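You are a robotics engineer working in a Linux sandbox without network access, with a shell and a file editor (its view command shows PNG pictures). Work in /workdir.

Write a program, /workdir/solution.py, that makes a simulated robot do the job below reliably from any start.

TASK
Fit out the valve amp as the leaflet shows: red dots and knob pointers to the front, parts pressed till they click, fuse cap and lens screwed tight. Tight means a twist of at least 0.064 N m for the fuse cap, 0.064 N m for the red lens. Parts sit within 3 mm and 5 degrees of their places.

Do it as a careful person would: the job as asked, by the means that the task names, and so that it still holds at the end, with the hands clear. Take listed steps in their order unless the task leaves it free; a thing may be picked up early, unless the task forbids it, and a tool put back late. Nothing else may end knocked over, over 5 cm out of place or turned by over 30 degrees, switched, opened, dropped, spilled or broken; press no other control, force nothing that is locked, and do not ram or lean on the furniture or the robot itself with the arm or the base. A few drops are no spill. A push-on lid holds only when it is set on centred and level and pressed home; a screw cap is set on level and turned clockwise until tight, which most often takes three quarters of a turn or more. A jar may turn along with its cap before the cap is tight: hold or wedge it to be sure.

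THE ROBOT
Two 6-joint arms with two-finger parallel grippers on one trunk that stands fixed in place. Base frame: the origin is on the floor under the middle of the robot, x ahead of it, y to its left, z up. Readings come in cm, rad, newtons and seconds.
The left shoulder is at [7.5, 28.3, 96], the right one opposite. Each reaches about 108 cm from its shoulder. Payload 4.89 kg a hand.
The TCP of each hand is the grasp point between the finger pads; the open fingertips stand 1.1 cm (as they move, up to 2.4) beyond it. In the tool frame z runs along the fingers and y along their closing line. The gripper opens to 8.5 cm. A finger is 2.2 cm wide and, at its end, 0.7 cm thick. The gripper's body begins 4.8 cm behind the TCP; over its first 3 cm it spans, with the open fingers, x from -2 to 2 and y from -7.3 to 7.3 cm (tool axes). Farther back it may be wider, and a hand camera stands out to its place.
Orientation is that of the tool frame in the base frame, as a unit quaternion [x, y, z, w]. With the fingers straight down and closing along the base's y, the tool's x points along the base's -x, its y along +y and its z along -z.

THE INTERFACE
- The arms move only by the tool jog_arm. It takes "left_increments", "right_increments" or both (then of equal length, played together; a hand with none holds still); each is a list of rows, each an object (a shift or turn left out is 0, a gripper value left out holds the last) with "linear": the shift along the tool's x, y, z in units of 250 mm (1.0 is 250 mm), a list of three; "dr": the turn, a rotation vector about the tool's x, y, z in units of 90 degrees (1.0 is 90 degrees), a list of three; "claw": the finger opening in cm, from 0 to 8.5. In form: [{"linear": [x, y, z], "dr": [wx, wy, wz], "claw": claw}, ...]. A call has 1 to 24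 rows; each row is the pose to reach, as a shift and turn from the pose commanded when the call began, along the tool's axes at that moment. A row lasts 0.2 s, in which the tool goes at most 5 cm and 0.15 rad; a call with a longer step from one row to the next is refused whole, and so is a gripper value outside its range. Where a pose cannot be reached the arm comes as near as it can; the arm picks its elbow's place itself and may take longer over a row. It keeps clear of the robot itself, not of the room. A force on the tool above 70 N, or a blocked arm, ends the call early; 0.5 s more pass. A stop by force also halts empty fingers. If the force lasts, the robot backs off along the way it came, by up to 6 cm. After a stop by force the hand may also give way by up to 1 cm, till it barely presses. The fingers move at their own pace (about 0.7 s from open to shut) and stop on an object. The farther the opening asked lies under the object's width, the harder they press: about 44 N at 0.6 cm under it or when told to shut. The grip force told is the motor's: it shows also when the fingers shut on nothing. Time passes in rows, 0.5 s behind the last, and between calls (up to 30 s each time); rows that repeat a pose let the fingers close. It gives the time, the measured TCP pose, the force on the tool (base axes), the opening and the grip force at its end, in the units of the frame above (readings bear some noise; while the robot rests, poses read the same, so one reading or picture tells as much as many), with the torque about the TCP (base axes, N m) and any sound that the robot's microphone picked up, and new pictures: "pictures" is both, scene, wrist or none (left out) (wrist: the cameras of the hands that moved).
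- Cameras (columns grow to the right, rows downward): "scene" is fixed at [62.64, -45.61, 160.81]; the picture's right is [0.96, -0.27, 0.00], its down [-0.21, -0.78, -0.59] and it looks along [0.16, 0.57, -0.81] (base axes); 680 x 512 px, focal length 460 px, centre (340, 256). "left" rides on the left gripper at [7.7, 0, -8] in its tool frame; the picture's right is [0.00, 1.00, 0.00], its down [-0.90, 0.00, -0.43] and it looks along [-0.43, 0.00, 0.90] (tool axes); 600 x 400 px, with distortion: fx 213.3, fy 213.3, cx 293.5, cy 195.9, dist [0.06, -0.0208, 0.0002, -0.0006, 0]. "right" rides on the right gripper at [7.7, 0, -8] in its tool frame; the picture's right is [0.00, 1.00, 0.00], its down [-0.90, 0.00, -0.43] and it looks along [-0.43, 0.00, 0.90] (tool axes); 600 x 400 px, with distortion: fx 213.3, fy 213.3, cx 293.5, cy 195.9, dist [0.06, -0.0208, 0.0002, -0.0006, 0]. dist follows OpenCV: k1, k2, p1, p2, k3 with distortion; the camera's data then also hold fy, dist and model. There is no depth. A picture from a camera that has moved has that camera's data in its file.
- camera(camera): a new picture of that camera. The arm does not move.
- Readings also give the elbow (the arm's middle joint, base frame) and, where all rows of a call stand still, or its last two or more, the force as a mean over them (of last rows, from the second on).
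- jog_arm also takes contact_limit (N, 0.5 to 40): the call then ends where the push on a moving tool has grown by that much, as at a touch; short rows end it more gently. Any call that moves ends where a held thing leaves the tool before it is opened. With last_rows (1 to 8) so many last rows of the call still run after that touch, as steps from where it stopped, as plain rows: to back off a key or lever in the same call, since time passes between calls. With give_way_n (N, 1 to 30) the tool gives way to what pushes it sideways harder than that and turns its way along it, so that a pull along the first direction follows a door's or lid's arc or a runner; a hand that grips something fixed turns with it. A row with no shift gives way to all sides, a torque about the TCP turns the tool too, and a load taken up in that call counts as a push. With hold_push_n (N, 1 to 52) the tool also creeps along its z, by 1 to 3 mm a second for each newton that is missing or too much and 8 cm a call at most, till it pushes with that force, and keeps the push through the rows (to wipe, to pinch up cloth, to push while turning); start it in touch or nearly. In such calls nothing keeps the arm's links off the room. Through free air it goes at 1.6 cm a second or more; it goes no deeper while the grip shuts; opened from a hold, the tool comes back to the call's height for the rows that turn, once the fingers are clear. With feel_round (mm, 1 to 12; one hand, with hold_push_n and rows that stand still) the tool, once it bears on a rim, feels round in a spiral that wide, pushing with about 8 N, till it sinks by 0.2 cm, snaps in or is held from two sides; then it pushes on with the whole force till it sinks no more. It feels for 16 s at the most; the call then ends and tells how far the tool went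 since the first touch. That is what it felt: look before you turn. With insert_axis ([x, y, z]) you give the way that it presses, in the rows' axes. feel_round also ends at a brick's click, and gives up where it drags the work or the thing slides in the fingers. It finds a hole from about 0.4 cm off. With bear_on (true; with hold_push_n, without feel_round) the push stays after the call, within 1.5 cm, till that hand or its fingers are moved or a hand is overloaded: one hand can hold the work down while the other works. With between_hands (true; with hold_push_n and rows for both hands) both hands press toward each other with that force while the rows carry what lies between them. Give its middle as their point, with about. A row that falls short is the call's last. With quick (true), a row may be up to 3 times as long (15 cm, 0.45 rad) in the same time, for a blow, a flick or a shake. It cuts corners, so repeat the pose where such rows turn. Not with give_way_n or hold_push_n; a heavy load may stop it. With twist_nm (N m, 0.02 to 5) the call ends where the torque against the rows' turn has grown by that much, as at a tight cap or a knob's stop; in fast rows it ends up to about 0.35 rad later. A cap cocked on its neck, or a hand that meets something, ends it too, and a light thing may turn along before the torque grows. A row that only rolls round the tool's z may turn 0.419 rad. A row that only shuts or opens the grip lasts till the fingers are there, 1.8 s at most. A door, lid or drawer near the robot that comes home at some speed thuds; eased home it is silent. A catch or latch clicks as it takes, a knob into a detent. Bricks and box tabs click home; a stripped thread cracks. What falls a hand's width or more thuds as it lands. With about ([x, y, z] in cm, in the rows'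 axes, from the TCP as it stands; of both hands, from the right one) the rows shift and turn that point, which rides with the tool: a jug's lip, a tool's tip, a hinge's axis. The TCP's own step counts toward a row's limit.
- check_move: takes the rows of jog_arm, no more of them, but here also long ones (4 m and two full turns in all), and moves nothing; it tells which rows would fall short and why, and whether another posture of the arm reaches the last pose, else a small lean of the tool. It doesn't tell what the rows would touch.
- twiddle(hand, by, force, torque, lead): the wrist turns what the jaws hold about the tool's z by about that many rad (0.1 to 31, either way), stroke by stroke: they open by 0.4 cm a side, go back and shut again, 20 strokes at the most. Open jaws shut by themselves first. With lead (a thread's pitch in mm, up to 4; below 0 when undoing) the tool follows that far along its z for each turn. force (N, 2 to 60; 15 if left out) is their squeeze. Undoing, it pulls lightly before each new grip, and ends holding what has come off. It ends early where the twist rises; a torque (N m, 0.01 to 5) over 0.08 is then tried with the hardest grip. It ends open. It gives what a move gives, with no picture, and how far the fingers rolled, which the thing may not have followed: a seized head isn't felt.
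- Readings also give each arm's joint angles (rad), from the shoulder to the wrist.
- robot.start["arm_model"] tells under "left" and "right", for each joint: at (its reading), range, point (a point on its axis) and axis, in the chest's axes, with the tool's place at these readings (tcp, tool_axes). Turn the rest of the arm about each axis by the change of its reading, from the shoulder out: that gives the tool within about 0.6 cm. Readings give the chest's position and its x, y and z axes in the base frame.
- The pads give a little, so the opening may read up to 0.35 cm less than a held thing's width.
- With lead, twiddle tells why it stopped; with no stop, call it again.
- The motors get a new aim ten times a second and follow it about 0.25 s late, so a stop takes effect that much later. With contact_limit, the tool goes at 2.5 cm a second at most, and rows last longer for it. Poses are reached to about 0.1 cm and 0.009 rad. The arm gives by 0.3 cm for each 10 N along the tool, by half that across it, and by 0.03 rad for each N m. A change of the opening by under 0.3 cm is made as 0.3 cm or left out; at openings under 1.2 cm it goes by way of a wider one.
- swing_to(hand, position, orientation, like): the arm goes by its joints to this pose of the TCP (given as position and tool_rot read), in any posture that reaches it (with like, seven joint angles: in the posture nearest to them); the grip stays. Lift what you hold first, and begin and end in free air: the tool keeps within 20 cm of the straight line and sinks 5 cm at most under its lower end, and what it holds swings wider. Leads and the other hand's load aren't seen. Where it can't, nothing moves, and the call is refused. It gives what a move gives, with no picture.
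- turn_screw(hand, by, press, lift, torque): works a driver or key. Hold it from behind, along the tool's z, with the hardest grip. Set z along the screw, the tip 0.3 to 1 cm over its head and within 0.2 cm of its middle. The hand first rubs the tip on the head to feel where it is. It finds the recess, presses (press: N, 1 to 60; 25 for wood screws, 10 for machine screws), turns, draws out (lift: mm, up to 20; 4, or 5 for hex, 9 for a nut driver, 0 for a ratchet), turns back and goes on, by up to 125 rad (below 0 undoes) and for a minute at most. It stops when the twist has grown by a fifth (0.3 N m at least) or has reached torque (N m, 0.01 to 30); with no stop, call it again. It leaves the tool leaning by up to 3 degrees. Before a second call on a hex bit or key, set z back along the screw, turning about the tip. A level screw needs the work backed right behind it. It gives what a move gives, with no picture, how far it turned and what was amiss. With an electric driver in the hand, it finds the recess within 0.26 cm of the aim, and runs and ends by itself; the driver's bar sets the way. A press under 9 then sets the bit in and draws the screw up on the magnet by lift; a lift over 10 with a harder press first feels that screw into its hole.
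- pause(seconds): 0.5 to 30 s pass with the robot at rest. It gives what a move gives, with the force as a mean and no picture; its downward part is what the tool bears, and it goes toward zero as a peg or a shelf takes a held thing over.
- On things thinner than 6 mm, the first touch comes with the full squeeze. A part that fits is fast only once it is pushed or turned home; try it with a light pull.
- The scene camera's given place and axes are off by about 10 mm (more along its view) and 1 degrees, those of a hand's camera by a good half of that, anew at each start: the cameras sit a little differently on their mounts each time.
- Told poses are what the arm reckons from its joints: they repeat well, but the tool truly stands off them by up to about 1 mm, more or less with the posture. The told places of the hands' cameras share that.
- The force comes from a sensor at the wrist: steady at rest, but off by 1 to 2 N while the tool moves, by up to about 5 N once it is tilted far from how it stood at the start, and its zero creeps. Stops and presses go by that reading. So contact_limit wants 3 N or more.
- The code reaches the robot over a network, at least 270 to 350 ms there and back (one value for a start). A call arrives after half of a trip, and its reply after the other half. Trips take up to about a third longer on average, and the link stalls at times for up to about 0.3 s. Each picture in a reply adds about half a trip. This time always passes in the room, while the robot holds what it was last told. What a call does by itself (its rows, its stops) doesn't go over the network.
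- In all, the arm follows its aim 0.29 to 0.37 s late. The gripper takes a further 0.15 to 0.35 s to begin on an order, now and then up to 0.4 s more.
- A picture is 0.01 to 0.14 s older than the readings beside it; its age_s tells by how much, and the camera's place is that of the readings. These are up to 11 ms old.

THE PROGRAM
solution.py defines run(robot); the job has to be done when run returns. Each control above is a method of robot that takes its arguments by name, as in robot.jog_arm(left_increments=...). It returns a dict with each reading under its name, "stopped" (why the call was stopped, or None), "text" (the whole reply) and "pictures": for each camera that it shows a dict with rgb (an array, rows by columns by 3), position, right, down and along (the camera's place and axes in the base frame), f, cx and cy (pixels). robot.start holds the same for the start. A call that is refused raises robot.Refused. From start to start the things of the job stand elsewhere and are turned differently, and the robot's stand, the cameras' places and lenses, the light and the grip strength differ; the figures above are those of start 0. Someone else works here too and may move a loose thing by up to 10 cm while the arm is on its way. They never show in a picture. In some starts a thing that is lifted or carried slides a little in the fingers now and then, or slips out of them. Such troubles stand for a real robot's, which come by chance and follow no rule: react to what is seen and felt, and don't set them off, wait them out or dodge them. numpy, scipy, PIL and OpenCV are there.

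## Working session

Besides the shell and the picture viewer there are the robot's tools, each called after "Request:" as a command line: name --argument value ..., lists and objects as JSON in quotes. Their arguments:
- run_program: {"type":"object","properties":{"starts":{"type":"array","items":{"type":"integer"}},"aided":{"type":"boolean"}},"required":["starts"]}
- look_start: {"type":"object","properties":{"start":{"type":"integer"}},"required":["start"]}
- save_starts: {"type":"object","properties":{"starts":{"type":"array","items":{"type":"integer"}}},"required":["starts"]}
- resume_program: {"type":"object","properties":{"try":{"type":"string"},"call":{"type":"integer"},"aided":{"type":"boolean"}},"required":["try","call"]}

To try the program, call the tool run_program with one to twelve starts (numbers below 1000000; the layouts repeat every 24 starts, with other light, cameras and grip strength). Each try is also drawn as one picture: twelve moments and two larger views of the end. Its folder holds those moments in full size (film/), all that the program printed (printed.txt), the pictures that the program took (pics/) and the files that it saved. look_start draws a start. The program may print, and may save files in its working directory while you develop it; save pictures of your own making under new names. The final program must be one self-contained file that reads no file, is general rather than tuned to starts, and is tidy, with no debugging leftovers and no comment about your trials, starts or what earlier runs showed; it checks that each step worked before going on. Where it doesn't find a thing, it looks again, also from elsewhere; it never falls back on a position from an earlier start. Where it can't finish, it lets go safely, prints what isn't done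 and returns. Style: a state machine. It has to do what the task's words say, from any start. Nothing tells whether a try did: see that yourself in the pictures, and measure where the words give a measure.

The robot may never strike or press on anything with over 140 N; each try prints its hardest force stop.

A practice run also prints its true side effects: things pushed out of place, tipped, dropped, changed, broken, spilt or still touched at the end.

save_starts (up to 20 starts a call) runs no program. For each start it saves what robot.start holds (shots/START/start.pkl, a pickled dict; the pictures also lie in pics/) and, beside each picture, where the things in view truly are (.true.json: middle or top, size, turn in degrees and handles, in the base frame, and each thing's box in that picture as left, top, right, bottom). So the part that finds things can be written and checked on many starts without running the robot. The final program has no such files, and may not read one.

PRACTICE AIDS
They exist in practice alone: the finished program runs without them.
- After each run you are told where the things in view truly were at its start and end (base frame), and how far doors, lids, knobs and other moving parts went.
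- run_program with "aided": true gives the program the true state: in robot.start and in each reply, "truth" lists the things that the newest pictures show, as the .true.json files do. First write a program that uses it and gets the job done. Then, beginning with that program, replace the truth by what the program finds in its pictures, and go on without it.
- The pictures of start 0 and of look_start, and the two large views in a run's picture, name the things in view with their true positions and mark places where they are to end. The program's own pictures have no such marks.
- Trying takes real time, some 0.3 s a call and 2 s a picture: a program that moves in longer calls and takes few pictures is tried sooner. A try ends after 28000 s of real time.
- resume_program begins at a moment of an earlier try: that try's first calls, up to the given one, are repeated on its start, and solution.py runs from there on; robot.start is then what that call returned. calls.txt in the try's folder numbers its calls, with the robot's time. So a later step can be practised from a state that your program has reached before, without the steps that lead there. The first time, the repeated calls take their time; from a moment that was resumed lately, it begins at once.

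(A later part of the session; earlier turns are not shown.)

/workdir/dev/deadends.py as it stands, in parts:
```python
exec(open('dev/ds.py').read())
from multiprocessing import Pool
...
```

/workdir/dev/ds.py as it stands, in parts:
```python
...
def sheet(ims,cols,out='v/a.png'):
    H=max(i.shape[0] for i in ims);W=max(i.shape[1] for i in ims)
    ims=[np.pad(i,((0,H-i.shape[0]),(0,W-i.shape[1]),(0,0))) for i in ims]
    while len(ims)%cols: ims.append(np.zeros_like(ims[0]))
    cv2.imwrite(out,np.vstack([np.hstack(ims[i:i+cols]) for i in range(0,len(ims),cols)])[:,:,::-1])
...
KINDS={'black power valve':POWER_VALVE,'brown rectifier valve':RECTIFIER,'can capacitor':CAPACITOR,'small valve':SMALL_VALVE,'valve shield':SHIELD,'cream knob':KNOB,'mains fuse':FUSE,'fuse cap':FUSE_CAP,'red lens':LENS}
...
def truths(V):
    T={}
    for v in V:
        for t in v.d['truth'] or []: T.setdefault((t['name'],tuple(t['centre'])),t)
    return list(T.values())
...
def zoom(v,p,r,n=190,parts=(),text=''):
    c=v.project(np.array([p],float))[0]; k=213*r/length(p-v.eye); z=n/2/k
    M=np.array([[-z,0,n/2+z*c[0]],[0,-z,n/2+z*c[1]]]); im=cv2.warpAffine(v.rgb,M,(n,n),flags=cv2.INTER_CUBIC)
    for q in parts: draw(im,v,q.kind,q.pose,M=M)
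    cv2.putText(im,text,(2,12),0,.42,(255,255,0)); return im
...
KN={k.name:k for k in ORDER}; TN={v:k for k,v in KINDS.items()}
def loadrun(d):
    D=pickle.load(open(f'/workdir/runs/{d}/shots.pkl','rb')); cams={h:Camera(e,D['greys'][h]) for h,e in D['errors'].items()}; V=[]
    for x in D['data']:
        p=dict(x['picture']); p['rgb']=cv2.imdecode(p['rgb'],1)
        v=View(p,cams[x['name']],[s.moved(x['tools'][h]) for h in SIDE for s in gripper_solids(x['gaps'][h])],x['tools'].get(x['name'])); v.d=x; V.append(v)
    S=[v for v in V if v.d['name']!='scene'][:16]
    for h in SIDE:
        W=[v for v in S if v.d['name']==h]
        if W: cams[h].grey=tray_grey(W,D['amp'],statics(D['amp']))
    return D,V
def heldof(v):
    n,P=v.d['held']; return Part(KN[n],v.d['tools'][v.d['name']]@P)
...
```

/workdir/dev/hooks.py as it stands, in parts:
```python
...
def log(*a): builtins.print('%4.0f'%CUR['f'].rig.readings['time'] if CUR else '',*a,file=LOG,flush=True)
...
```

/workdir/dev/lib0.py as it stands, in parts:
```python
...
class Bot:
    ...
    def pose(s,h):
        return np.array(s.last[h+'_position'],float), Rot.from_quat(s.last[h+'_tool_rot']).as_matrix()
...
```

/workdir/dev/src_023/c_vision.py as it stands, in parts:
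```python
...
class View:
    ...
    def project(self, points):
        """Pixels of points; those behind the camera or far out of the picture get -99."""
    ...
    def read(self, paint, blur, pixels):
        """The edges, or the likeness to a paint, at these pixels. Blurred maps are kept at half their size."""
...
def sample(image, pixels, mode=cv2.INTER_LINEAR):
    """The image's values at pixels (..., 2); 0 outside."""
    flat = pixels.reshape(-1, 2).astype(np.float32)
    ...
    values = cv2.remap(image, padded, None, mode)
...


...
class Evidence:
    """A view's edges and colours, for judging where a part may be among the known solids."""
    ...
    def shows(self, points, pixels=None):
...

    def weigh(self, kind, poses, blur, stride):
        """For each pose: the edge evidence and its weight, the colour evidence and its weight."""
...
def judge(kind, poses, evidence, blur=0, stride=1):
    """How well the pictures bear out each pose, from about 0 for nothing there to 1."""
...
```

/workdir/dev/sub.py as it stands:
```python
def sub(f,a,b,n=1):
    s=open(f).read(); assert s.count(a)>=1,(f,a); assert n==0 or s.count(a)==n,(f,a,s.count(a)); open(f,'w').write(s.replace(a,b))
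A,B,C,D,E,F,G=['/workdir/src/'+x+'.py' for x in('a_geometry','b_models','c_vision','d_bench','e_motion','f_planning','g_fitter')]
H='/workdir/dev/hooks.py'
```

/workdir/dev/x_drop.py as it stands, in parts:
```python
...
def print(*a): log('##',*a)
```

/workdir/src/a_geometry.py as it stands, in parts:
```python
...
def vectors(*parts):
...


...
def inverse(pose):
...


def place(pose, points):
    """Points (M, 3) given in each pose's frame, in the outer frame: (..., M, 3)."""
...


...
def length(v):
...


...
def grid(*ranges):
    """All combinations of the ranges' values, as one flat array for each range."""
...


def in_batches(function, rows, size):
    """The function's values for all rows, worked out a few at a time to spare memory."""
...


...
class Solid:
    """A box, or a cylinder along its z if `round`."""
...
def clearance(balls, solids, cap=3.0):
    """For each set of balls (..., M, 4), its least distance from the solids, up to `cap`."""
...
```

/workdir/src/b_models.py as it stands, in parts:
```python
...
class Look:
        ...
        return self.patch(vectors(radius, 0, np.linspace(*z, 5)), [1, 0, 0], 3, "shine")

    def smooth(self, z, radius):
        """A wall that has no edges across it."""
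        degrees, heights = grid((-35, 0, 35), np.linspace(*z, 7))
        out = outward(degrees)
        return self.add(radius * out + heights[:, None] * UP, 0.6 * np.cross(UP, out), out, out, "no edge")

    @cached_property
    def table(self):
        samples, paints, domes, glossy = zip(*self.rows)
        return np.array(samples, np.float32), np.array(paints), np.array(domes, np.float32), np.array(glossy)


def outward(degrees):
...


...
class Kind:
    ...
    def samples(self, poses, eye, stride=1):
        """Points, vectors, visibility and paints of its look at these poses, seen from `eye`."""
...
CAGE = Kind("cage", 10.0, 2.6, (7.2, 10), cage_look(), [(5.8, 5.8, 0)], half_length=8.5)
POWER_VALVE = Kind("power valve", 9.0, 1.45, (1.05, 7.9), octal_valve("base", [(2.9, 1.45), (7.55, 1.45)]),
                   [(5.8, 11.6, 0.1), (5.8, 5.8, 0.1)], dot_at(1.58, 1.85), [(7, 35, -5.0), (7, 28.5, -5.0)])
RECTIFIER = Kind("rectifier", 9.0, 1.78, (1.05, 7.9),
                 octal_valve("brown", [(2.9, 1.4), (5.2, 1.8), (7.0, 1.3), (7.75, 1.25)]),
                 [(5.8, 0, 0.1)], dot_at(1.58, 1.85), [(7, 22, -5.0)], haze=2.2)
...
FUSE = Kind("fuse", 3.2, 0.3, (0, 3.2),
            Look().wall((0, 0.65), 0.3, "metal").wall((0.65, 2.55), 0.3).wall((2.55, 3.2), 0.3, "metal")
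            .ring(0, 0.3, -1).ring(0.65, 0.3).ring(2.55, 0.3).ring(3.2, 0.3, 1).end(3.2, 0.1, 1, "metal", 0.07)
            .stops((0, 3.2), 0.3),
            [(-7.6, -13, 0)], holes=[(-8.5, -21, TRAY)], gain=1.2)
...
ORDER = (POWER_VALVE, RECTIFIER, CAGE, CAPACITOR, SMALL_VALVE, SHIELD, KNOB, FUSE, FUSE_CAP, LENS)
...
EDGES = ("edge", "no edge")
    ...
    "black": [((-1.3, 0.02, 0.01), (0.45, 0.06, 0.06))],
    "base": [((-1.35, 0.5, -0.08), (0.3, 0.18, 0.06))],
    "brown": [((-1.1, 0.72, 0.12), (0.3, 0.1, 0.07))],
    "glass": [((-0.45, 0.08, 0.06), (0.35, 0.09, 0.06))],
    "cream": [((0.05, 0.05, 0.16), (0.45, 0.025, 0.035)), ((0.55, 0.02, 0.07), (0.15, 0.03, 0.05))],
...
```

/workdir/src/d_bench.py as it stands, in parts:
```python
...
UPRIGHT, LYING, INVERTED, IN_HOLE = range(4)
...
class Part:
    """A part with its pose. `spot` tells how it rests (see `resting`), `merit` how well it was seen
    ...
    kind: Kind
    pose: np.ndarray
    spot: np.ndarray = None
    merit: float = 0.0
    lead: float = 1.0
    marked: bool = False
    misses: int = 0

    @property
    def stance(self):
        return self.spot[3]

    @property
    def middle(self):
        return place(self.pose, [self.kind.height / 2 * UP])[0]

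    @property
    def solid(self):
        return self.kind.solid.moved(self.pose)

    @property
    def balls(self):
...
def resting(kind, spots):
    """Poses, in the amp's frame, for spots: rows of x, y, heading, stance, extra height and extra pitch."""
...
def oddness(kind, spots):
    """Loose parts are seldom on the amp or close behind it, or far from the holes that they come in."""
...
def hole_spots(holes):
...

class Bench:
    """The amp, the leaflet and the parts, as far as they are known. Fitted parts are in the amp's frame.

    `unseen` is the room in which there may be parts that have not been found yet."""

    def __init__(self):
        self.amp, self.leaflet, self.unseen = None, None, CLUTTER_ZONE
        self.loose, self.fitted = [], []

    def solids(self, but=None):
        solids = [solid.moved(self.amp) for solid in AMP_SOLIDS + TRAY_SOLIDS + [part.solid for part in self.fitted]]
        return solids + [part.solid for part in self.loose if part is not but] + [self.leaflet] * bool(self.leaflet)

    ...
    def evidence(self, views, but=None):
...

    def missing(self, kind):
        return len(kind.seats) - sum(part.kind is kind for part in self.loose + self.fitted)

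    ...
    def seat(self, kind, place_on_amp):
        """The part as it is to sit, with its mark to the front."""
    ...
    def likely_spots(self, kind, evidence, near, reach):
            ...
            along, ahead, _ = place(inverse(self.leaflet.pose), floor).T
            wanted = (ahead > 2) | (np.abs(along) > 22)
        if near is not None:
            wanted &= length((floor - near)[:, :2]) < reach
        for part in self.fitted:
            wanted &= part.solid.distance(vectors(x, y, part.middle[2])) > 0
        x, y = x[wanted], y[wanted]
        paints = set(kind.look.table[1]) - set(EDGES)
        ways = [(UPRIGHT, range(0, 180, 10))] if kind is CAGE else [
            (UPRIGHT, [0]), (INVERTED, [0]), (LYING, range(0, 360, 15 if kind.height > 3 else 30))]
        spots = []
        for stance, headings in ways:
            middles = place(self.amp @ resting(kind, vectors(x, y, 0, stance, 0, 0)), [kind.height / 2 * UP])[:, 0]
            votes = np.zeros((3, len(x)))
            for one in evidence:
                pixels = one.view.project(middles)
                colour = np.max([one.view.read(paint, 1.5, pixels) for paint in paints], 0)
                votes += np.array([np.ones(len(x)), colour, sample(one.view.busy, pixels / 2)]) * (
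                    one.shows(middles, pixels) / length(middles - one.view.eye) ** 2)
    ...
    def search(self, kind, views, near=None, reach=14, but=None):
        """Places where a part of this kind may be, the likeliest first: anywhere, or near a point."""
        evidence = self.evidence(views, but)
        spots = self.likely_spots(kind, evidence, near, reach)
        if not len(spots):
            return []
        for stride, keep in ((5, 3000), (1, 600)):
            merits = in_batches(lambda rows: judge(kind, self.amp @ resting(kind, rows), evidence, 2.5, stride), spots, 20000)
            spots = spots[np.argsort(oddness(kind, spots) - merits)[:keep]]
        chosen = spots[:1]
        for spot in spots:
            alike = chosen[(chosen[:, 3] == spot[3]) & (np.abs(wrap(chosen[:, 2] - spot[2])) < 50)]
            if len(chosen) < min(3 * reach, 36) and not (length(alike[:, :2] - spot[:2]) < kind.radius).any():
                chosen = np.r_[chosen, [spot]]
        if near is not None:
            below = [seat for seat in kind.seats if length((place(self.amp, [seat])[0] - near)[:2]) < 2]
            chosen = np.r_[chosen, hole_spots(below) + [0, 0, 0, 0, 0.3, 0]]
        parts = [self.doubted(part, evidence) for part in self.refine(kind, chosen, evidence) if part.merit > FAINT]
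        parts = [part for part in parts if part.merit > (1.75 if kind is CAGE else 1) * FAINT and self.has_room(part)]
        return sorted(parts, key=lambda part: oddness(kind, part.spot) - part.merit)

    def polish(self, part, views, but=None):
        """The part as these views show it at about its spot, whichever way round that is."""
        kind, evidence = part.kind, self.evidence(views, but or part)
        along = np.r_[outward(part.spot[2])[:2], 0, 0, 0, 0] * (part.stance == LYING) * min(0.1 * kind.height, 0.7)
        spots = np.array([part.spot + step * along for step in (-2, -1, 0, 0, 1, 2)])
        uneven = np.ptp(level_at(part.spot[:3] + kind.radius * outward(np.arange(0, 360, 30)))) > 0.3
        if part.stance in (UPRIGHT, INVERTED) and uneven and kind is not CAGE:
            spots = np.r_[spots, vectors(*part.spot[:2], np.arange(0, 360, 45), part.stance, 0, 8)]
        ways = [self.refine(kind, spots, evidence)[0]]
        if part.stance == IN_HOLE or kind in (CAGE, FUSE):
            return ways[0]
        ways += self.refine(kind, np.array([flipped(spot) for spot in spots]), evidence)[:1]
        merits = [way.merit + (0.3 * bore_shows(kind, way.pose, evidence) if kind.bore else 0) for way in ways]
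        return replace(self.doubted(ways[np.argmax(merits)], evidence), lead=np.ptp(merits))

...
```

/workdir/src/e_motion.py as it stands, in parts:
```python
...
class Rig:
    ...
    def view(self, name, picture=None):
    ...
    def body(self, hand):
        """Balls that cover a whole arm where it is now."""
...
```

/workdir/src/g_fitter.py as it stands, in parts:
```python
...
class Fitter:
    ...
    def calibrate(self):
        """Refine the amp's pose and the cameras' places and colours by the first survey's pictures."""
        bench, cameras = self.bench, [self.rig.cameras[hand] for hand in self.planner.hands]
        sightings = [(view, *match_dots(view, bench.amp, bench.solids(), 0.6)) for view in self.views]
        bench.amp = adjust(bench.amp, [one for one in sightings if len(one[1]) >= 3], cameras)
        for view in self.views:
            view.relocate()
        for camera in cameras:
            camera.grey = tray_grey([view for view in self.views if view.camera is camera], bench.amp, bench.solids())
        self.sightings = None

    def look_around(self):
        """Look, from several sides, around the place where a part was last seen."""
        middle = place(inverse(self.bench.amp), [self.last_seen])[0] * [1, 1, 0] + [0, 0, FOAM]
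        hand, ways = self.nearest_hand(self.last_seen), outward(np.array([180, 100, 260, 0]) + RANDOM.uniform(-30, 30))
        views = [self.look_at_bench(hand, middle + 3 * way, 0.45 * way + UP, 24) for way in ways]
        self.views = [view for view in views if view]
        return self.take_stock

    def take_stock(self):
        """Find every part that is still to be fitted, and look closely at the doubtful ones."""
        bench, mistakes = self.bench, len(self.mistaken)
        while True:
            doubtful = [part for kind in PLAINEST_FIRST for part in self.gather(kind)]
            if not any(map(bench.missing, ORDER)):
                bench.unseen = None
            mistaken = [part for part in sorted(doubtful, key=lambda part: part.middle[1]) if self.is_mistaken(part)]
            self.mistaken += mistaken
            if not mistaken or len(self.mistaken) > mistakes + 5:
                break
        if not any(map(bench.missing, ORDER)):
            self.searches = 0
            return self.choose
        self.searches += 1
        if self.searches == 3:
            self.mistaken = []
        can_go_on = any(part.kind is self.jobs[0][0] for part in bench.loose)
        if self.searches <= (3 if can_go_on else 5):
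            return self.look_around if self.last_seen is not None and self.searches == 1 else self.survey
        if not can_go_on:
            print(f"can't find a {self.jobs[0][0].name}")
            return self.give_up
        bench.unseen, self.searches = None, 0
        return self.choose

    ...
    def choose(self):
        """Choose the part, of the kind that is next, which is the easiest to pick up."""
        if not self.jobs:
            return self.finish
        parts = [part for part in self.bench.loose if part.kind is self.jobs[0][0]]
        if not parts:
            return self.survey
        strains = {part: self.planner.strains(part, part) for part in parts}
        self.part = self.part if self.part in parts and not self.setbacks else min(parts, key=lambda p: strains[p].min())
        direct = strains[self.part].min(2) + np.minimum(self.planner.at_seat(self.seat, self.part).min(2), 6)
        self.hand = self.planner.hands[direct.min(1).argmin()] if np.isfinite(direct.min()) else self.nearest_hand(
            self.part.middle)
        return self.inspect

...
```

View /workdir/v/a.png

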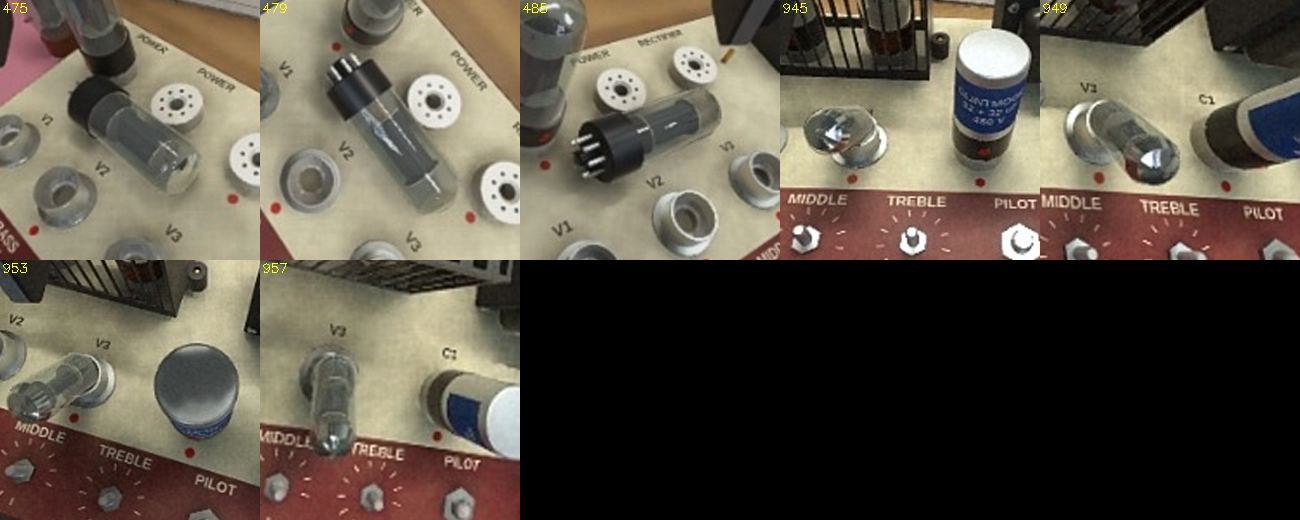

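```bash
cd /workdir && sed -n 215,320p src/c_vision.py; grep -h -A6 "DROP power\|DROP rect" runs/025*/log.txt | grep "DROP\|exam" | cut -c1-150; grep -l "DROP power\|DROP rect" runs/025*/log.txt
```

```text
    """Fit the amp's pose, and these cameras' errors, to (view, dots, pixels) sightings."""
    height, give = (PLATE_HEIGHT, (0.03, 5)) if cameras else (amp[2, 3], (0.005, 0.4))

    def apply(values):
        for i, camera in enumerate(cameras):
            camera.error = values[4 + 6 * i:10 + 6 * i]
        return amp @ shift(*values[:3]) @ turn("z", values[3])

    def misfit(values):
        moved = apply(values)
        for view, _, _ in sightings:
            view.relocate()
        pixels = [(view.project(place(moved, dots)) - seen).ravel() / 0.3 for view, dots, seen in sightings]
        priors = [values[:2] / 3, [(moved[2, 3] - height) / give[0], values[3] / give[1]]]
        priors += [camera.error / ([0.4, 0.4, 1.0] + [0.012] * 3) for camera in cameras]
        return np.concatenate(pixels + priors)

    values = np.concatenate([np.zeros(4)] + [camera.error for camera in cameras])
    for loss in ("linear", "soft_l1", "cauchy"):
        values = least_squares(misfit, values, loss=loss, f_scale=2, x_scale="jac").x
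    misfit(values)
    return apply(values)


def tray_grey(views, amp, solids):
    """The tray's colour in these views of one camera."""
    floor = place(amp, vectors(*grid(np.arange(-11, 12), np.arange(-32, 39)), TRAY + 0.05))
    colours = np.concatenate([sample(view.rgb, view.project(floor))[Evidence(view, solids).shows(floor)]
                              for view in views])
    return np.median(colours, 0) if len(colours) > 50 else Camera().grey


# ---------------------------------------------------------------- fitting shapes to pictures

class Evidence:
    """A view's edges and colours, for judging where a part may be among the known solids."""

    def __init__(self, view, solids):
        self.view, self.depth = view, view.depth_of(solids)

    def shows(self, points, pixels=None):
        pixels = self.view.project(points) if pixels is None else pixels
        return sample(self.depth, pixels / 2, cv2.INTER_NEAREST) > length(points - self.view.eye) - 0.3

    def weigh(self, kind, poses, blur, stride):
        """For each pose: the edge evidence and its weight, the colour evidence and its weight."""
        view = self.view
        points, stretch, facing, paints = kind.samples(poses, view.eye, stride)
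        pixels = view.project(points)
        seen = facing & self.shows(points, pixels)
        sums = np.zeros((4, len(poses)), np.float32)
        for paint in set(paints):
            these = paints == paint
            found = view.read("edge" if paint in EDGES else paint, blur, pixels[:, these])
            if paint in EDGES:
                x, y = np.moveaxis(view.project(points[:, these] + 0.1 * stretch[:, these]) - pixels[:, these], -1, 0)
                square = x * x + y * y + 1e-9
                found = np.clip((found[..., 0] * (y * y - x * x) - found[..., 1] * 2 * x * y) / square, -0.5, 1)
                weight, row = np.minimum(10 * np.sqrt(square), 30) * seen[:, these], 0
            else:
                way = view.eye.astype(np.float32) - points[:, these]
                area = np.maximum(dot(way, stretch[:, these]), 0) * view.lens[0] / dot(way, way)
                weight, row = area * seen[:, these], 2
            if paint == "no edge":
                sums[0] -= 1.5 * (np.maximum(found - 0.1, 0) * weight).sum(1)
            else:
                sums[row:row + 2] += (found * weight).sum(1), weight.sum(1)
        return sums


def judge(kind, poses, evidence, blur=0, stride=1):
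    """How well the pictures bear out each pose, from about 0 for nothing there to 1."""
    sums = np.zeros((4, len(poses)))
    middles = place(poses, [kind.height / 2 * UP])[:, 0]
    for one in evidence:
        pixels = one.view.project(middles)
        margin = one.view.lens[0] * kind.height / 2 / length(middles - one.view.eye)[:, None]
        inside = np.flatnonzero(((pixels > -margin) & (pixels < one.view.size + margin) & (pixels != -99)).all(1))
        for first in range(0, len(inside), 1500):
            these = inside[first:first + 1500]
            sums[:, these] += stride * one.weigh(kind, poses[these], blur, stride)
    outline, face = 2 * kind.height + 4 * kind.radius, kind.height * kind.radius
    return kind.gain * (0.7 * sums[0] / (sums[1] + 4 * outline) + 0.3 * sums[2] / (sums[3] + 4 * face))


def climb(merit, starts, spread, rounds=5, tries=40):
    """Improve each row of `starts` by a shrinking random search; gives the rows and their merits."""
    best = centre = np.array(starts, float)
    rows = np.arange(len(best))
    for _ in range(rounds):
        trials = centre[:, None] + RANDOM.normal(size=(len(best), tries, best.shape[1])) * spread
        trials[:, 0], trials[:, 1] = best, centre
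        merits = merit(trials.reshape(-1, best.shape[1])).reshape(-1, tries)
        order = np.argsort(-merits)
        best, centre = trials[rows, order[:, 0]], trials[rows[:, None], order[:, :max(tries // 8, 2)]].mean(1)
        spread = 0.62 * np.asarray(spread)
    return best, merits.max(1)


def find_mark(kind, pose, evidence):
    """The angle from the pose's x axis to the part's dot or pointer, and how clearly that shows."""
    degrees = np.arange(-180, 180)
    total, weights = np.zeros(len(degrees)), np.full(len(degrees), 0.15 * len(kind.mark))
    for (radius, height), one in product(kind.mark, evidence):
        view, ring = one.view, place(pose, radius * outward(degrees) + height * UP)
        normals = axis_of(pose, "z") if height == kind.height else outward(degrees) @ pose[:3, :3].T
 164 DROP power valve [ 5.92 11.73  9.15] tilt1
 274   exam l 0 power valve [ 19.5  19.8 282.4   1.    0.   -0.6] m0.19 ERR[12.5  -8.75 -3.75] tilt0 yaw132.3
 850 DROP rectifier [ 6.34  8.17 20.32] tilt0
 198 DROP power valve [ 7.13 33.84 13.98] tilt0
 227   exam l 2 power valve [ 7.1 33.9  0.   0.   0.   0. ] m0.35 ERR[ 0.04  0.14 -0.03] tilt0 yaw155.0
 313 DROP rectifier [ 7.18 12.09 20.41] tilt0
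runs/025_start24/log.txt
runs/025_start41/log.txt
runs/025_start43/log.txt
```

```bash
cd /workdir && cat > /tmp/t.py <<'E'
exec(open('dev/ds.py').read())
np.set_printoptions(precision=2,suppress=True,linewidth=200)
def benchof(D,v):
    b=Bench(); b.amp=v.d['amp']; b.leaflet=D['leaflet'] and Solid(*D['leaflet']); b.loose=[Part(KN[n],P,s) for n,P,s in v.d['loose']]; b.fitted=[Part(KN[n],P) for n,P in v.d['fitted']]; return b
def report(b,p,W):
    ev=b.evidence(W,p)
    for e in ev:
        s=e.weigh(p.kind,p.pose[None],0,1)[:,0]; pts,st,fa,pa=p.kind.samples(p.pose[None],e.view.eye); px=e.view.project(pts); seen=fa&e.shows(pts,px)
        print('edge %.2f col %.2f'%(s[0]/s[1],s[2]/s[3]),*[(q,np.median(sample(e.view.tones,px[0][seen[0]&(pa==q)]),0),'%.2f'%e.view.read(q,0,px[0][seen[0]&(pa==q)]).mean()) for q in map(str,sorted(set(pa)-set(EDGES))) if (seen[0]&(pa==q)).any()])
D,V=loadrun('025_start24'); W=[v for v in V if 466<v.d['time']<486]; b=benchof(D,W[0]); p=[p for p in b.loose if p.kind is POWER_VALVE][0]
q=b.polish(p,W); print(q.spot,q.merit); b.loose.remove(p); report(b,q,W)
ims=[zoom(v,q.middle,7,300,[q]) for v in W]
D,V=loadrun('025_start41'); W=[v for v in V if 215<v.d['time']<228][-2:]; b=benchof(D,W[0]); p=[p for p in b.loose if p.kind is POWER_VALVE][-1]
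q=b.polish(p,W); print(q.spot,q.merit); b.loose.remove(p); report(b,q,W)
p=[p for p in b.loose if p.kind is RECTIFIER][-1];q=b.polish(p,W); print(q.spot,q.merit); b.loose.remove(p); report(b,q,W)
print('held')
for d in ('025_start41','025_start27','025_start34','025_start40'):
  D,V=loadrun(d)
  for k in (POWER_VALVE,RECTIFIER):
    v=[v for v in V if v.d['state']=='line_up' and v.d['held'][0]==k.name][0]; report(benchof(D,v),heldof(v),[v])
sheet(ims,5)
E
python /tmp/t.py
```

```text
[  2.7    6.12 269.1    1.     0.03   1.79] 0.1662592557544039
edge 0.36 col -0.29 ('base', array([-1.18,  0.04,  0.08], dtype=float32), '-0.85') ('glass', array([-0.34, -0.04,  0.04], dtype=float32), '0.08')
edge 0.41 col -0.29 ('base', array([-0.9 ,  0.04,  0.04], dtype=float32), '-0.78') ('glass', array([-0.22, -0.03,  0.04], dtype=float32), '0.08')
edge 0.38 col -0.32 ('base', array([-0.92,  0.01,  0.05], dtype=float32), '-0.89') ('glass', array([-0.27, -0.04,  0.06], dtype=float32), '0.18')
[  7.43  34.12 180.     3.     0.02   0.  ] 0.21271895454747486
edge 0.07 col 0.24 ('base', array([-0.9 ,  0.49, -0.06], dtype=float32), '0.47') ('glass', array([-0.63,  0.12,  0.1 ], dtype=float32), '0.37')
edge 0.33 col 0.51 ('base', array([-0.78,  0.49, -0.07], dtype=float32), '0.30') ('glass', array([-0.43,  0.13,  0.07], dtype=float32), '0.66')
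[  7.02  22.05 180.     3.    -0.01   0.  ] 0.2934080069476438
edge 0.38 col 0.42 ('brown', array([-1.2 ,  0.75,  0.04], dtype=float32), '0.56') ('glass', array([-0.6 ,  0.09,  0.09], dtype=float32), '0.44')
edge 0.36 col 0.19 ('brown', array([-0.95,  0.69, -0.  ], dtype=float32), '0.39') ('glass', array([-0.57,  0.06,  0.04], dtype=float32), '0.29')
held
edge 0.30 col 0.10 ('base', array([-0.62,  0.08,  0.2 ], dtype=float32), '-0.87') ('glass', array([-0.5 ,  0.03,  0.09], dtype=float32), '0.42')
edge 0.33 col -0.16 ('brown', array([-0.6 ,  0.33,  0.33], dtype=float32), '-0.75') ('glass', array([-0.65,  0.  ,  0.09], dtype=float32), '0.15')
edge 0.30 col 0.13 ('base', array([-0.55,  0.06,  0.17], dtype=float32), '-0.89') ('glass', array([-0.51,  0.01,  0.1 ], dtype=float32), '0.44')
edge 0.37 col -0.00 ('brown', array([-0.3 ,  0.2 ,  0.21], dtype=float32), '-0.67') ('glass', array([-0.54,  0.01,  0.05], dtype=float32), '0.32')
edge 0.32 col 0.13 ('base', array([-0.65,  0.08,  0.2 ], dtype=float32), '-0.85') ('glass', array([-0.6 ,  0.  ,  0.04], dtype=float32), '0.49')
edge 0.33 col -0.06 ('brown', array([-0.18,  0.26,  0.24], dtype=float32), '-0.81') ('glass', array([-0.43, -0.01,  0.01], dtype=float32), '0.25')
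edge 0.37 col -0.07 ('base', array([-0.74,  0.08,  0.2 ], dtype=float32), '-0.88') ('glass', array([-0.8 ,  0.06,  0.14], dtype=float32), '0.13')
edge 0.34 col -0.13 ('brown', array([-0.6 ,  0.17,  0.24], dtype=float32), '-0.60') ('glass', array([-0.93,  0.08,  0.14], dtype=float32), '0.09')
```

```bash
cd /workdir && python - <<'E'
exec(open('dev/sub.py').read())
sub(B,'''    "base": [((-1.35, 0.5, -0.08), (0.3, 0.18, 0.06))],
    "brown": [((-1.1, 0.72, 0.12), (0.3, 0.1, 0.07))],
''','''    "base": [((-1.25, 0.5, -0.08), (0.3, 0.18, 0.06)), ((-1.05, 0.07, 0.11), (0.35, 0.07, 0.09))],
    "brown": [((-1.1, 0.72, 0.1), (0.3, 0.1, 0.07)), ((-0.75, 0.36, 0.3), (0.35, 0.12, 0.09))],
''')
sub(D,'''            below = [seat for seat in kind.seats if length((place(self.amp, [seat])[0] - near)[:2]) < 2]
            chosen = np.r_[chosen, hole_spots(below) + [0, 0, 0, 0, 0.3, 0]]
''','''            below = [seat for seat in kind.seats if length((place(self.amp, [seat])[0] - near)[:2]) < 2]
            chosen = np.concatenate([chosen, *[seat_spots(kind, seat) for seat in below]])
''')
sub(D,'''class Bench:
''','''def seat_spots(kind, seat):
    """A part that has dropped into its seat stands or leans there."""
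    yaw, pitch = np.c_[grid(range(0, 360, 45), (12, 36)), (180, 0)]
    x, y, _ = (seat + 0.3 * kind.height * np.sin(np.radians(pitch))[:, None] * outward(yaw)).T
    return vectors(x, y, yaw, IN_HOLE, 0.3, pitch)


class Bench:
''')
sub(G,'''        self.part = self.part if self.part in parts and not self.setbacks else min(parts, key=lambda p: strains[p].min())
''','''        if self.part not in parts or self.setbacks:
            self.part = min(parts, key=lambda part: strains[part].min())
''')
sub(G,'''        strains = {part: self.planner''','''        parts = [part for part in parts if clearance(part.balls, [self.seat.solid]) < 0.5] or parts
        strains = {part: self.planner''')
sub(G,'"""Choose the part, of the kind that is next, which is the easiest to pick up."""','"""Choose a part of the kind that is next: one that is in the seat\'s way, else the easiest to pick up."""')
E
cat >> dev/ds.py <<'E'
def benchof(D,v):
    b=Bench(); b.amp=v.d['amp']; b.leaflet=D['leaflet'] and Solid(*D['leaflet']); b.loose=[Part(KN[n],P,s) for n,P,s in v.d['loose']]; b.fitted=[Part(KN[n],P) for n,P in v.d['fitted']]; return b
np.set_printoptions(precision=2,suppress=True,linewidth=200)
E
cat > dev/drops.py <<'E'
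# re-run the first search after each drop
exec(open('dev/ds.py').read())
from multiprocessing import Pool
def job(d):
    D,V=loadrun(d); out=[]
    for m in re.finditer(r'(\d+) DROP ([a-z ]+) \[(.*?)\]',open(f'runs/{d}/log.txt').read()):
        t=int(m[1]); k=KN[m[2]]; W=[v for v in V if v.d['time']>t and v.d['state']=='look_around' and v.d['time']<t+40][:4]
        if not W: continue
        b=benchof(D,W[0]); near=place(b.amp,[np.array(m[3].split(),float)])[0]
        known=[p.middle for p in b.loose if p.kind is k]+[place(b.amp,[p.middle])[0] for p in b.fitted if p.kind is k]
        T=[x for x in truths(W) if KINDS.get(x['name']) is k and all(length(c-x['centre'])>1 for c in known)]
        P=[p for p in b.search(k,W,near) if not any(map(p.overlaps,b.loose))][:3]
        out.append(' '.join(map(str,[d[-2:],t,k.name,(place(inverse(b.amp),[T[0]['centre']])[0].round(1),T[0]['tilt']) if T else None,*['| %.2f %s %.0f %.0f%s'%(p.merit,'ULIH'[int(p.stance)],*p.spot[:2],' OK%.1f'%length(p.middle-T[0]['centre']) if T and length(p.middle-T[0]['centre'])<1.5 else '') for p in P]])).replace('array',''))
    return '\n'.join(out)
with Pool(2) as p:
    for r in p.imap(job,[f.split('/')[1] for a in sys.argv[1:] for f in sorted(glob.glob(f'runs/{a}*/shots.pkl')) if 'DROP' in open(f.replace('shots.pkl','log.txt')).read()]): print(r,flush=True)
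E
export OMP_NUM_THREADS=1; time python dev/drops.py 025
```

```text
24 164 power valve (([ 5.8, 11.6,  4.7]), 0) | 0.26 H 6 12 OK0.2
24 850 rectifier (([18.6, 12. , -2.4]), 128)
24 1554 capacitor (([ 7. , 23.8, -2.4]), 90) | 0.25 L 7 24 OK0.1
24 1947 small valve (([-3.7, 15.6,  2.7]), 0) | 0.34 I -4 16 OK0.0 | 0.33 I -4 16 OK0.1 | 0.32 U -4 16 OK0.0
24 2112 shield (([ -8.7, -21. ,  -0.9]), 0)
25 880 small valve (([-4. , 24.2, -4.2]), 90) | 0.20 L -4 24 OK0.1 | 0.19 L -4 25 OK0.6 | 0.18 L -4 25 OK1.1
25 1332 shield (([  9.6, -32.1,  -3.8]), 90) | 0.38 L 10 -32 OK0.1 | 0.38 L 10 -32 OK0.1 | 0.25 L 9 -32 OK0.3
25 1537 shield (([ -1.1, -30.4,  -3.8]), 90) | 0.39 L -1 -30 OK0.1 | 0.35 L -1 -30 OK0.1 | 0.27 L -1 -31 OK0.6
25 1938 knob (([-17.5, -21.9, -78.7]), 90) | 0.35 L 1 7 | 0.30 L 1 7 | 0.29 L 1 7
25 2403 fuse cap None | 0.60 L -6 -23 | 0.59 L -6 -23 | 0.59 L -6 -23
27 1397 knob (([  9.8, -24.5,  -4.4]), 0) | 0.49 U 10 -25 OK0.0 | 0.37 L 10 -25 OK0.1 | 0.36 L 10 -24 OK0.2
27 1577 fuse (([ -8.4, -21. ,  -3.6]), 0) | 0.30 L -10 -25 | 0.30 L -10 -26 | 0.29 L -10 -25
27 1683 fuse cap None | 0.25 L 3 -14 | 0.20 L 3 -11
28 936 small valve (([-3. ,  1.2,  3. ]), 43) | 0.18 H -3 1 OK0.2 | 0.20 L 3 -10 | 0.18 L 4 -10
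28 1765 shield (([  8.3, -18.2,  -2.3]), 180) | 0.44 I 8 -18 OK0.2 | 0.43 I 8 -18 OK0.1 | 0.28 U 8 -18 OK0.2
28 2068 knob (([ -2.1, -20.4,  -4.4]), 0) | 0.46 U -2 -20 OK0.1 | 0.35 L -2 -20 OK0.2 | 0.34 L -2 -20 OK0.2
28 2415 fuse cap (([ -3.1, -25.2,  -4.1]), 0) | 0.53 U -3 -25 OK0.1 | 0.52 U -3 -25 OK0.1 | 0.44 I -3 -25 OK0.1
34 649 small valve (([-7.1, 32.5, -1.6]), 0) | 0.37 I -7 32 OK0.1 | 0.31 U -7 33 OK0.1
34 1319 knob (([  1.8, -17.6,  -4.4]), 0) | 0.50 U 2 -18 OK0.1 | 0.37 L 2 -18 OK0.2 | 0.36 L 2 -18 OK0.3
39 510 capacitor (([ 8.8, 64.8, -4.1]), 90)
39 916 small valve (([-3.8, 20.4, -3.2]), 79)
39 1729 fuse (([-10.4, -18.6,  -4.9]), 90) | 0.35 L -10 -25 | 0.34 L -10 -25 | 0.28 L -9 -19
39 2158 fuse cap None | 0.54 L -2 -27 | 0.53 L -1 -27 | 0.52 L -2 -27
40 545 capacitor (([-1.5, 20.7, -0.5]), 0) | 0.39 U -2 21 OK0.0 | 0.38 U -2 21 OK0.0
40 1596 fuse (([ -8.4, -21.1,  -3.6]), 0) | 0.38 L -10 -27 | 0.37 L -10 -27 | 0.37 L -10 -27
41 198 power valve (([ 7.1, 33.7,  0.6]), 0) | 0.31 U 7 34 OK0.1 | 0.30 U 7 34 OK0.1 | 0.21 I 7 34 OK0.1
41 1362 shield (([-5.2, 12.9,  3. ]), 0) | 0.44 U -5 13 OK0.1
41 1685 knob (([ -0.7, -30.5,  -4.1]), 90) | 0.30 L -4 -4 | 0.30 L -4 -14 | 0.29 L -4 -14
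41 2331 lens None | 0.45 U -4 -29 | 0.36 I -4 -29
43 313 rectifier (([27.9, 21.9, -4. ]), 88)
43 1512 shield (([-1.6, -1.9,  1.4]), 90) | 0.31 L -2 -2 OK0.5 | 0.25 L -2 -2 OK0.4 | 0.20 L 8 -10
43 2222 fuse cap None | 0.30 U -7 -15 | 0.24 I -7 -15
real	0m17.892s
user	0m32.679s
sys	0m1.484s
```

```bash
cd /workdir && cat > /tmp/t.py <<'E'
import glob,re,collections,numpy as np
S=collections.defaultdict(list);X=collections.defaultdict(list)
for f in glob.glob('runs/02[2-5]*/log.txt'):
    first=True
    for l in open(f):
        if ' stock ' in l and first:
            first=False; w=l.split()[2:]
            for i,x in enumerate(w): S[x[:3]+('' if x[:3]!='fus' or i==len(w)-1 else 'c')].append(int(x[3:]))
        m=re.search(r'exam . (\d) ([a-z ]+) \[(.*?)\] m([\d.]+) ERR\[(.*?)\]',l)
        if m and m[1]!='0':
            e=np.linalg.norm(np.array(m[5].split(),float)); X[m[2],'ULIH'[int(float(m[3].split()[3]))],e<.8].append(int(100*float(m[4])))
for k,v in S.items(): print(k,len(v),sorted(v)[:8],np.median(v))
for k,v in sorted(X.items()): print(*k,len(v),sorted(v)[:8] if k[2] else sorted(v)[-8:],np.median(v))
E
python /tmp/t.py
```

```text
cag 31 [41, 42, 43, 44, 45, 46, 48, 48] 50.0
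rec 31 [32, 33, 34, 35, 36, 38, 38, 39] 39.0
pow 62 [36, 36, 36, 36, 37, 37, 37, 37] 40.0
cap 62 [26, 28, 29, 29, 30, 30, 30, 31] 36.5
kno 124 [36, 36, 37, 39, 39, 40, 40, 40] 48.0
fusc 31 [45, 46, 47, 48, 49, 51, 52, 52] 55.0
len 31 [33, 39, 39, 39, 39, 39, 40, 40] 42.0
shi 93 [32, 35, 36, 36, 36, 36, 36, 37] 45.0
sma 93 [18, 21, 30, 32, 33, 34, 34, 34] 40.0
fus 31 [23, 24, 24, 25, 26, 27, 27, 28] 30.0
capacitor H True 57 [24, 25, 25, 25, 26, 26, 27, 27] 36.0
capacitor L True 130 [26, 28, 28, 28, 28, 28, 28, 30] 36.0
capacitor U True 3 [28, 28, 39] 28.0
fuse H True 30 [17, 21, 23, 23, 24, 25, 25, 25] 28.0
fuse L False 7 [21, 21, 23, 23, 24, 24, 25] 23.0
fuse L True 5 [25, 26, 27, 33, 34] 27.0
fuse cap L True 1 [56] 56.0
fuse cap U True 5 [49, 50, 53, 54, 55] 53.0
knob L False 21 [45, 45, 49, 49, 49, 51, 51, 55] 41.0
knob U True 111 [36, 37, 37, 39, 41, 42, 43, 43] 52.0
lens U True 4 [44, 44, 46, 46] 45.0
power valve H True 58 [28, 30, 30, 30, 31, 31, 31, 31] 34.0
power valve U True 1 [35] 35.0
rectifier H True 29 [28, 30, 30, 30, 31, 31, 31, 31] 32.0
shield I True 1 [42] 42.0
shield L False 2 [18, 22] 20.0
shield L True 141 [24, 27, 32, 32, 33, 33, 33, 34] 45.0
shield U False 4 [23, 24, 24, 26] 24.0
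shield U True 30 [21, 25, 31, 32, 33, 34, 34, 36] 41.0
small valve H False 3 [18, 20, 21] 20.0
small valve H True 86 [27, 28, 28, 28, 28, 30, 30, 30] 36.0
small valve I True 2 [31, 38] 34.5
small valve L False 18 [28, 28, 28, 30, 31, 33, 33, 34] 27.0
small valve L True 15 [20, 21, 22, 23, 23, 23, 30, 31] 31.0
small valve U True 1 [28] 28.0
```

```bash
cd /workdir && cat > /tmp/t.py <<'E'
exec(open('dev/ds.py').read())
D,V=loadrun('025_start39'); amp=D['amp']
W=[v for v in V if 1734<v.d['time']<1770]; b=benchof(D,W[0]); near=place(amp,[(-7.6,-14,6)])[0]
P=b.search(FUSE,W[:4],near)
for p in P[:12]: print(p.spot,p.merit)
ims=[zoom(v,place(amp,[(-9,-23,-5)])[0],8,400,P[:3] if i==1 else ()) for i,v in enumerate(W[:6])]
sheet(ims,3)
E
python /tmp/t.py
```

```text
[-10.03 -24.56 179.36   1.    -0.08  -0.11] 0.34271946597765174
[-10.08 -24.54  -2.56   1.    -0.04   0.95] 0.3318325663164892
[-10.08 -24.51  -1.95   1.    -0.02   1.09] 0.32899374465036774
[-10.74 -25.93  92.61   1.    -0.05   1.31] 0.29719721554137396
[ -8.65 -19.47  -0.57   1.     0.     1.29] 0.2800386414262776
[ -9.06 -25.86  78.34   1.    -0.02   2.35] 0.27781576927911633
[ -9.06 -25.87  77.83   1.    -0.04   0.58] 0.2756609103561642
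[ -9.05 -26.63 256.54   1.    -0.08  -1.15] 0.27793672179024165
[ -9.05 -26.6  256.69   1.    -0.06  -1.81] 0.27704614586743326
[ -9.05 -26.59  76.41   1.    -0.01   0.73] 0.2749409160849901
[ -9.05 -26.61 257.28   1.    -0.07   1.03] 0.2740042872778204
[ -9.05 -26.58 256.29   1.    -0.02  -1.5 ] 0.27257239662179933
```

View /workdir/v/a.png

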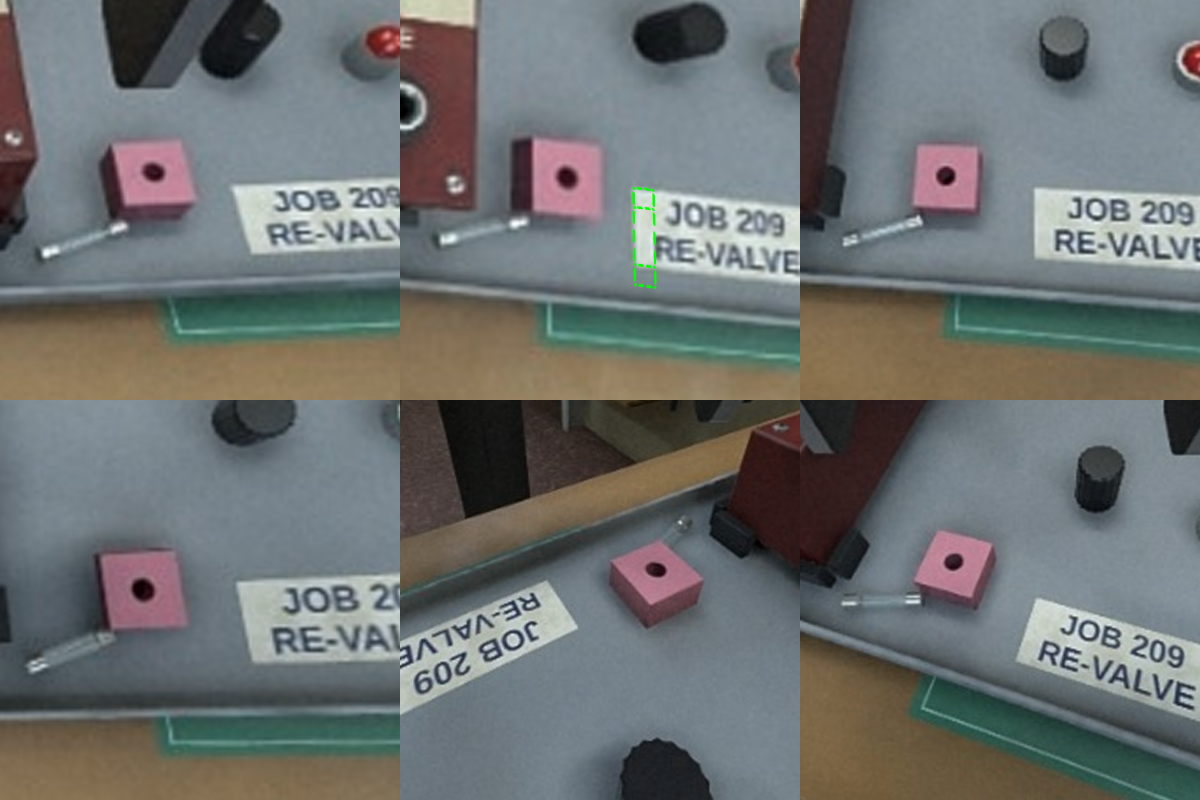

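```bash
cd /workdir && python - <<'E'
exec(open('dev/sub.py').read())
sub(D,'''    `unseen` is the room in which there may be parts that have not been found yet."""
''','''    `unseen` is the room in which there may be parts that have not been found yet, and `backdrop`
    shows the bench without its parts."""
''')
sub(D,'self.loose, self.fitted = [], []','self.loose, self.fitted, self.backdrop = [], [], []')
sub(D,'''    def missing(self''','''    def keep_backdrop(self, views):
        """Keep these views with the parts blanked out, to tell a lost part from the bench's own patterns."""
        blanks = [replace(part.solid, half=part.solid.half + 0.8) for part in self.loose]
        self.backdrop = [Evidence(view, self.solids() + blanks) for view in views]

    def mimicry(self, kind, poses, blur=0, stride=1):
        """How much the bench itself looks like a part at these poses."""
        return 0.8 * np.maximum(judge(kind, poses, self.backdrop, blur, stride) - 0.04, 0)

    def missing(self''')
sub(D,'''        for stride, keep in ((5, 3000), (1, 600)):
            merits = in_batches(lambda rows: judge(kind, self.amp @ resting(kind, rows), evidence, 2.5, stride), spots, 20000)
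            spots = spots[np.argsort(oddness(kind, spots) - merits)[:keep]]
''','''
        def doubt(rows):
            poses = self.amp @ resting(kind, rows)
            return oddness(kind, rows) + self.mimicry(kind, poses, blur, stride) - judge(kind, poses, evidence, blur, stride)

        blur = 1.5 if kind is FUSE else 2.5
        for stride, keep in ((5, 3000), (1, 600)):
            spots = spots[np.argsort(in_batches(doubt, spots, 20000))[:keep]]
''')
sub(D,'''        parts = [part for part in parts if part.merit > (1.75''','''        parts = [replace(part, merit=part.merit - self.mimicry(kind, part.pose[None])[0]) for part in parts]
        parts = [part for part in parts if part.merit > (1.75''')
sub(D,'''        ways = [(UPRIGHT, range(0, 180, 10))] if kind is CAGE else [
            (UPRIGHT, [0]), (INVERTED, [0]), (LYING, range(0, 360, 15 if kind.height > 3 else 30))]
''','''        ways = [(UPRIGHT, range(0, 180, 10))] if kind is CAGE else [
            (UPRIGHT, [0]), (LYING, range(0, 360, 15 if kind.height > 3 else 30)), *[(INVERTED, [0])] * kind.flat_topped]
''')
sub(D,'''        if part.stance == IN_HOLE or kind in (CAGE, FUSE):
''','''        if part.stance == IN_HOLE or kind in (CAGE, FUSE) or (part.stance == UPRIGHT and not kind.flat_topped):
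''')
sub(B,'''    @cached_property
    def solid(self):''','''    @property
    def flat_topped(self):
        return self.body[1] == self.height

    @cached_property
    def solid(self):''')
sub(G,'''        if not any(map(bench.missing, ORDER)):
            self.searches = 0
''','''        if not any(map(bench.missing, ORDER)):
            if not bench.backdrop:
                bench.keep_backdrop(self.views)
            self.searches = 0
''')
sub(G,'''        for view in self.views:
            view.maps.clear()
''','''        for view in self.views + [one.view for one in bench.backdrop]:
            view.maps.clear()
''')
sub('dev/drops.py','''b=benchof(D,W[0]); near''','''b=benchof(D,W[0]); b.backdrop=b0.backdrop; near''')
sub('dev/drops.py','''out=[]
''','''out=[]; v0=[v for v in V if v.d['state']=='inspect'][0]; b0=benchof(D,v0); b0.keep_backdrop([v for v in V if v.d['time']<v0.d['time'] and v.d['state'] in('survey','find_amp')])
''')
E
export OMP_NUM_THREADS=1; time python dev/drops.py 025
```

```text
24 164 power valve (([ 5.8, 11.6,  4.7]), 0) | 0.26 H 6 12 OK0.2
24 850 rectifier (([18.6, 12. , -2.4]), 128)
24 1554 capacitor (([ 7. , 23.8, -2.4]), 90) | 0.25 L 7 24 OK0.1
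24 1947 small valve (([-3.7, 15.6,  2.7]), 0) | 0.32 U -4 16 OK0.0 | 0.20 L 6 17 | 0.18 L 6 17
24 2112 shield (([ -8.7, -21. ,  -0.9]), 0)
25 880 small valve (([-4. , 24.2, -4.2]), 90) | 0.18 L -4 25 OK0.7 | 0.18 L -4 25 OK0.7 | 0.18 L -4 25 OK1.1
25 1332 shield (([  9.6, -32.1,  -3.8]), 90) | 0.38 L 10 -32 OK0.1 | 0.38 L 10 -32 OK0.1 | 0.25 L 9 -32 OK0.3
25 1537 shield (([ -1.1, -30.4,  -3.8]), 90) | 0.39 L -1 -30 OK0.1 | 0.35 L -1 -30 OK0.1 | 0.28 L -1 -30 OK0.3
25 1938 knob (([-17.5, -21.9, -78.7]), 90) | 0.32 L -2 -14 | 0.32 L 1 7 | 0.31 L 1 7
25 2403 fuse cap None | 0.60 L -6 -23 | 0.59 L -6 -23 | 0.59 L -6 -23
27 1397 knob (([  9.8, -24.5,  -4.4]), 0) | 0.49 U 10 -25 OK0.0 | 0.37 L 10 -25 OK0.1 | 0.36 L 10 -24 OK0.2
27 1577 fuse (([ -8.4, -21. ,  -3.6]), 0) | 0.25 L -10 -28 | 0.25 L -10 -28 | 0.25 L -9 -29
27 1683 fuse cap None | 0.25 L 3 -14 | 0.20 L 3 -11
28 936 small valve (([-3. ,  1.2,  3. ]), 43) | 0.18 H -3 1 OK0.2
28 1765 shield (([  8.3, -18.2,  -2.3]), 180) | 0.43 I 8 -18 OK0.1 | 0.43 I 8 -18 OK0.2 | 0.28 U 8 -18 OK0.2
28 2068 knob (([ -2.1, -20.4,  -4.4]), 0) | 0.46 U -2 -20 OK0.1 | 0.34 L -2 -20 OK0.2 | 0.33 L -2 -21 OK0.2
28 2415 fuse cap (([ -3.1, -25.2,  -4.1]), 0) | 0.53 U -3 -25 OK0.1 | 0.52 U -3 -25 OK0.1 | 0.44 I -3 -25 OK0.1
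34 649 small valve (([-7.1, 32.5, -1.6]), 0) | 0.31 U -7 33 OK0.1
34 1319 knob (([  1.8, -17.6,  -4.4]), 0) | 0.50 U 2 -18 OK0.1 | 0.37 L 2 -18 OK0.2 | 0.36 L 2 -18 OK0.3
39 510 capacitor (([ 8.8, 64.8, -4.1]), 90)
39 916 small valve (([-3.8, 20.4, -3.2]), 79)
39 1729 fuse (([-10.4, -18.6,  -4.9]), 90) | 0.27 L -10 -19 OK0.1 | 0.26 L -10 -19 OK0.1 | 0.26 L -10 -19 OK0.1
39 2158 fuse cap None | 0.54 L -2 -27 | 0.53 L -1 -27 | 0.52 L -2 -27
40 545 capacitor (([-1.5, 20.7, -0.5]), 0) | 0.39 U -2 21 OK0.0 | 0.38 U -2 21 OK0.0
40 1596 fuse (([ -8.4, -21.1,  -3.6]), 0) | 0.23 L -10 -28 | 0.21 L -10 -27 | 0.22 L -10 -28
41 198 power valve (([ 7.1, 33.7,  0.6]), 0) | 0.32 U 7 34 OK0.2 | 0.30 U 7 34 OK0.1
41 1362 shield (([-5.2, 12.9,  3. ]), 0) | 0.44 U -5 13 OK0.1
41 1685 knob (([ -0.7, -30.5,  -4.1]), 90) | 0.27 L 2 1 | 0.26 L -4 -14 | 0.26 L -4 -14
41 2331 lens None | 0.45 U -4 -29 | 0.30 L -3 -29
43 313 rectifier (([27.9, 21.9, -4. ]), 88)
43 1512 shield (([-1.6, -1.9,  1.4]), 90) | 0.31 L -2 -2 OK0.5 | 0.25 L -2 -2 OK0.4 | 0.20 L 8 -10
43 2222 fuse cap None | 0.30 U -7 -15 | 0.24 I -7 -15
real	0m29.576s
user	0m56.304s
sys	0m1.584s
```

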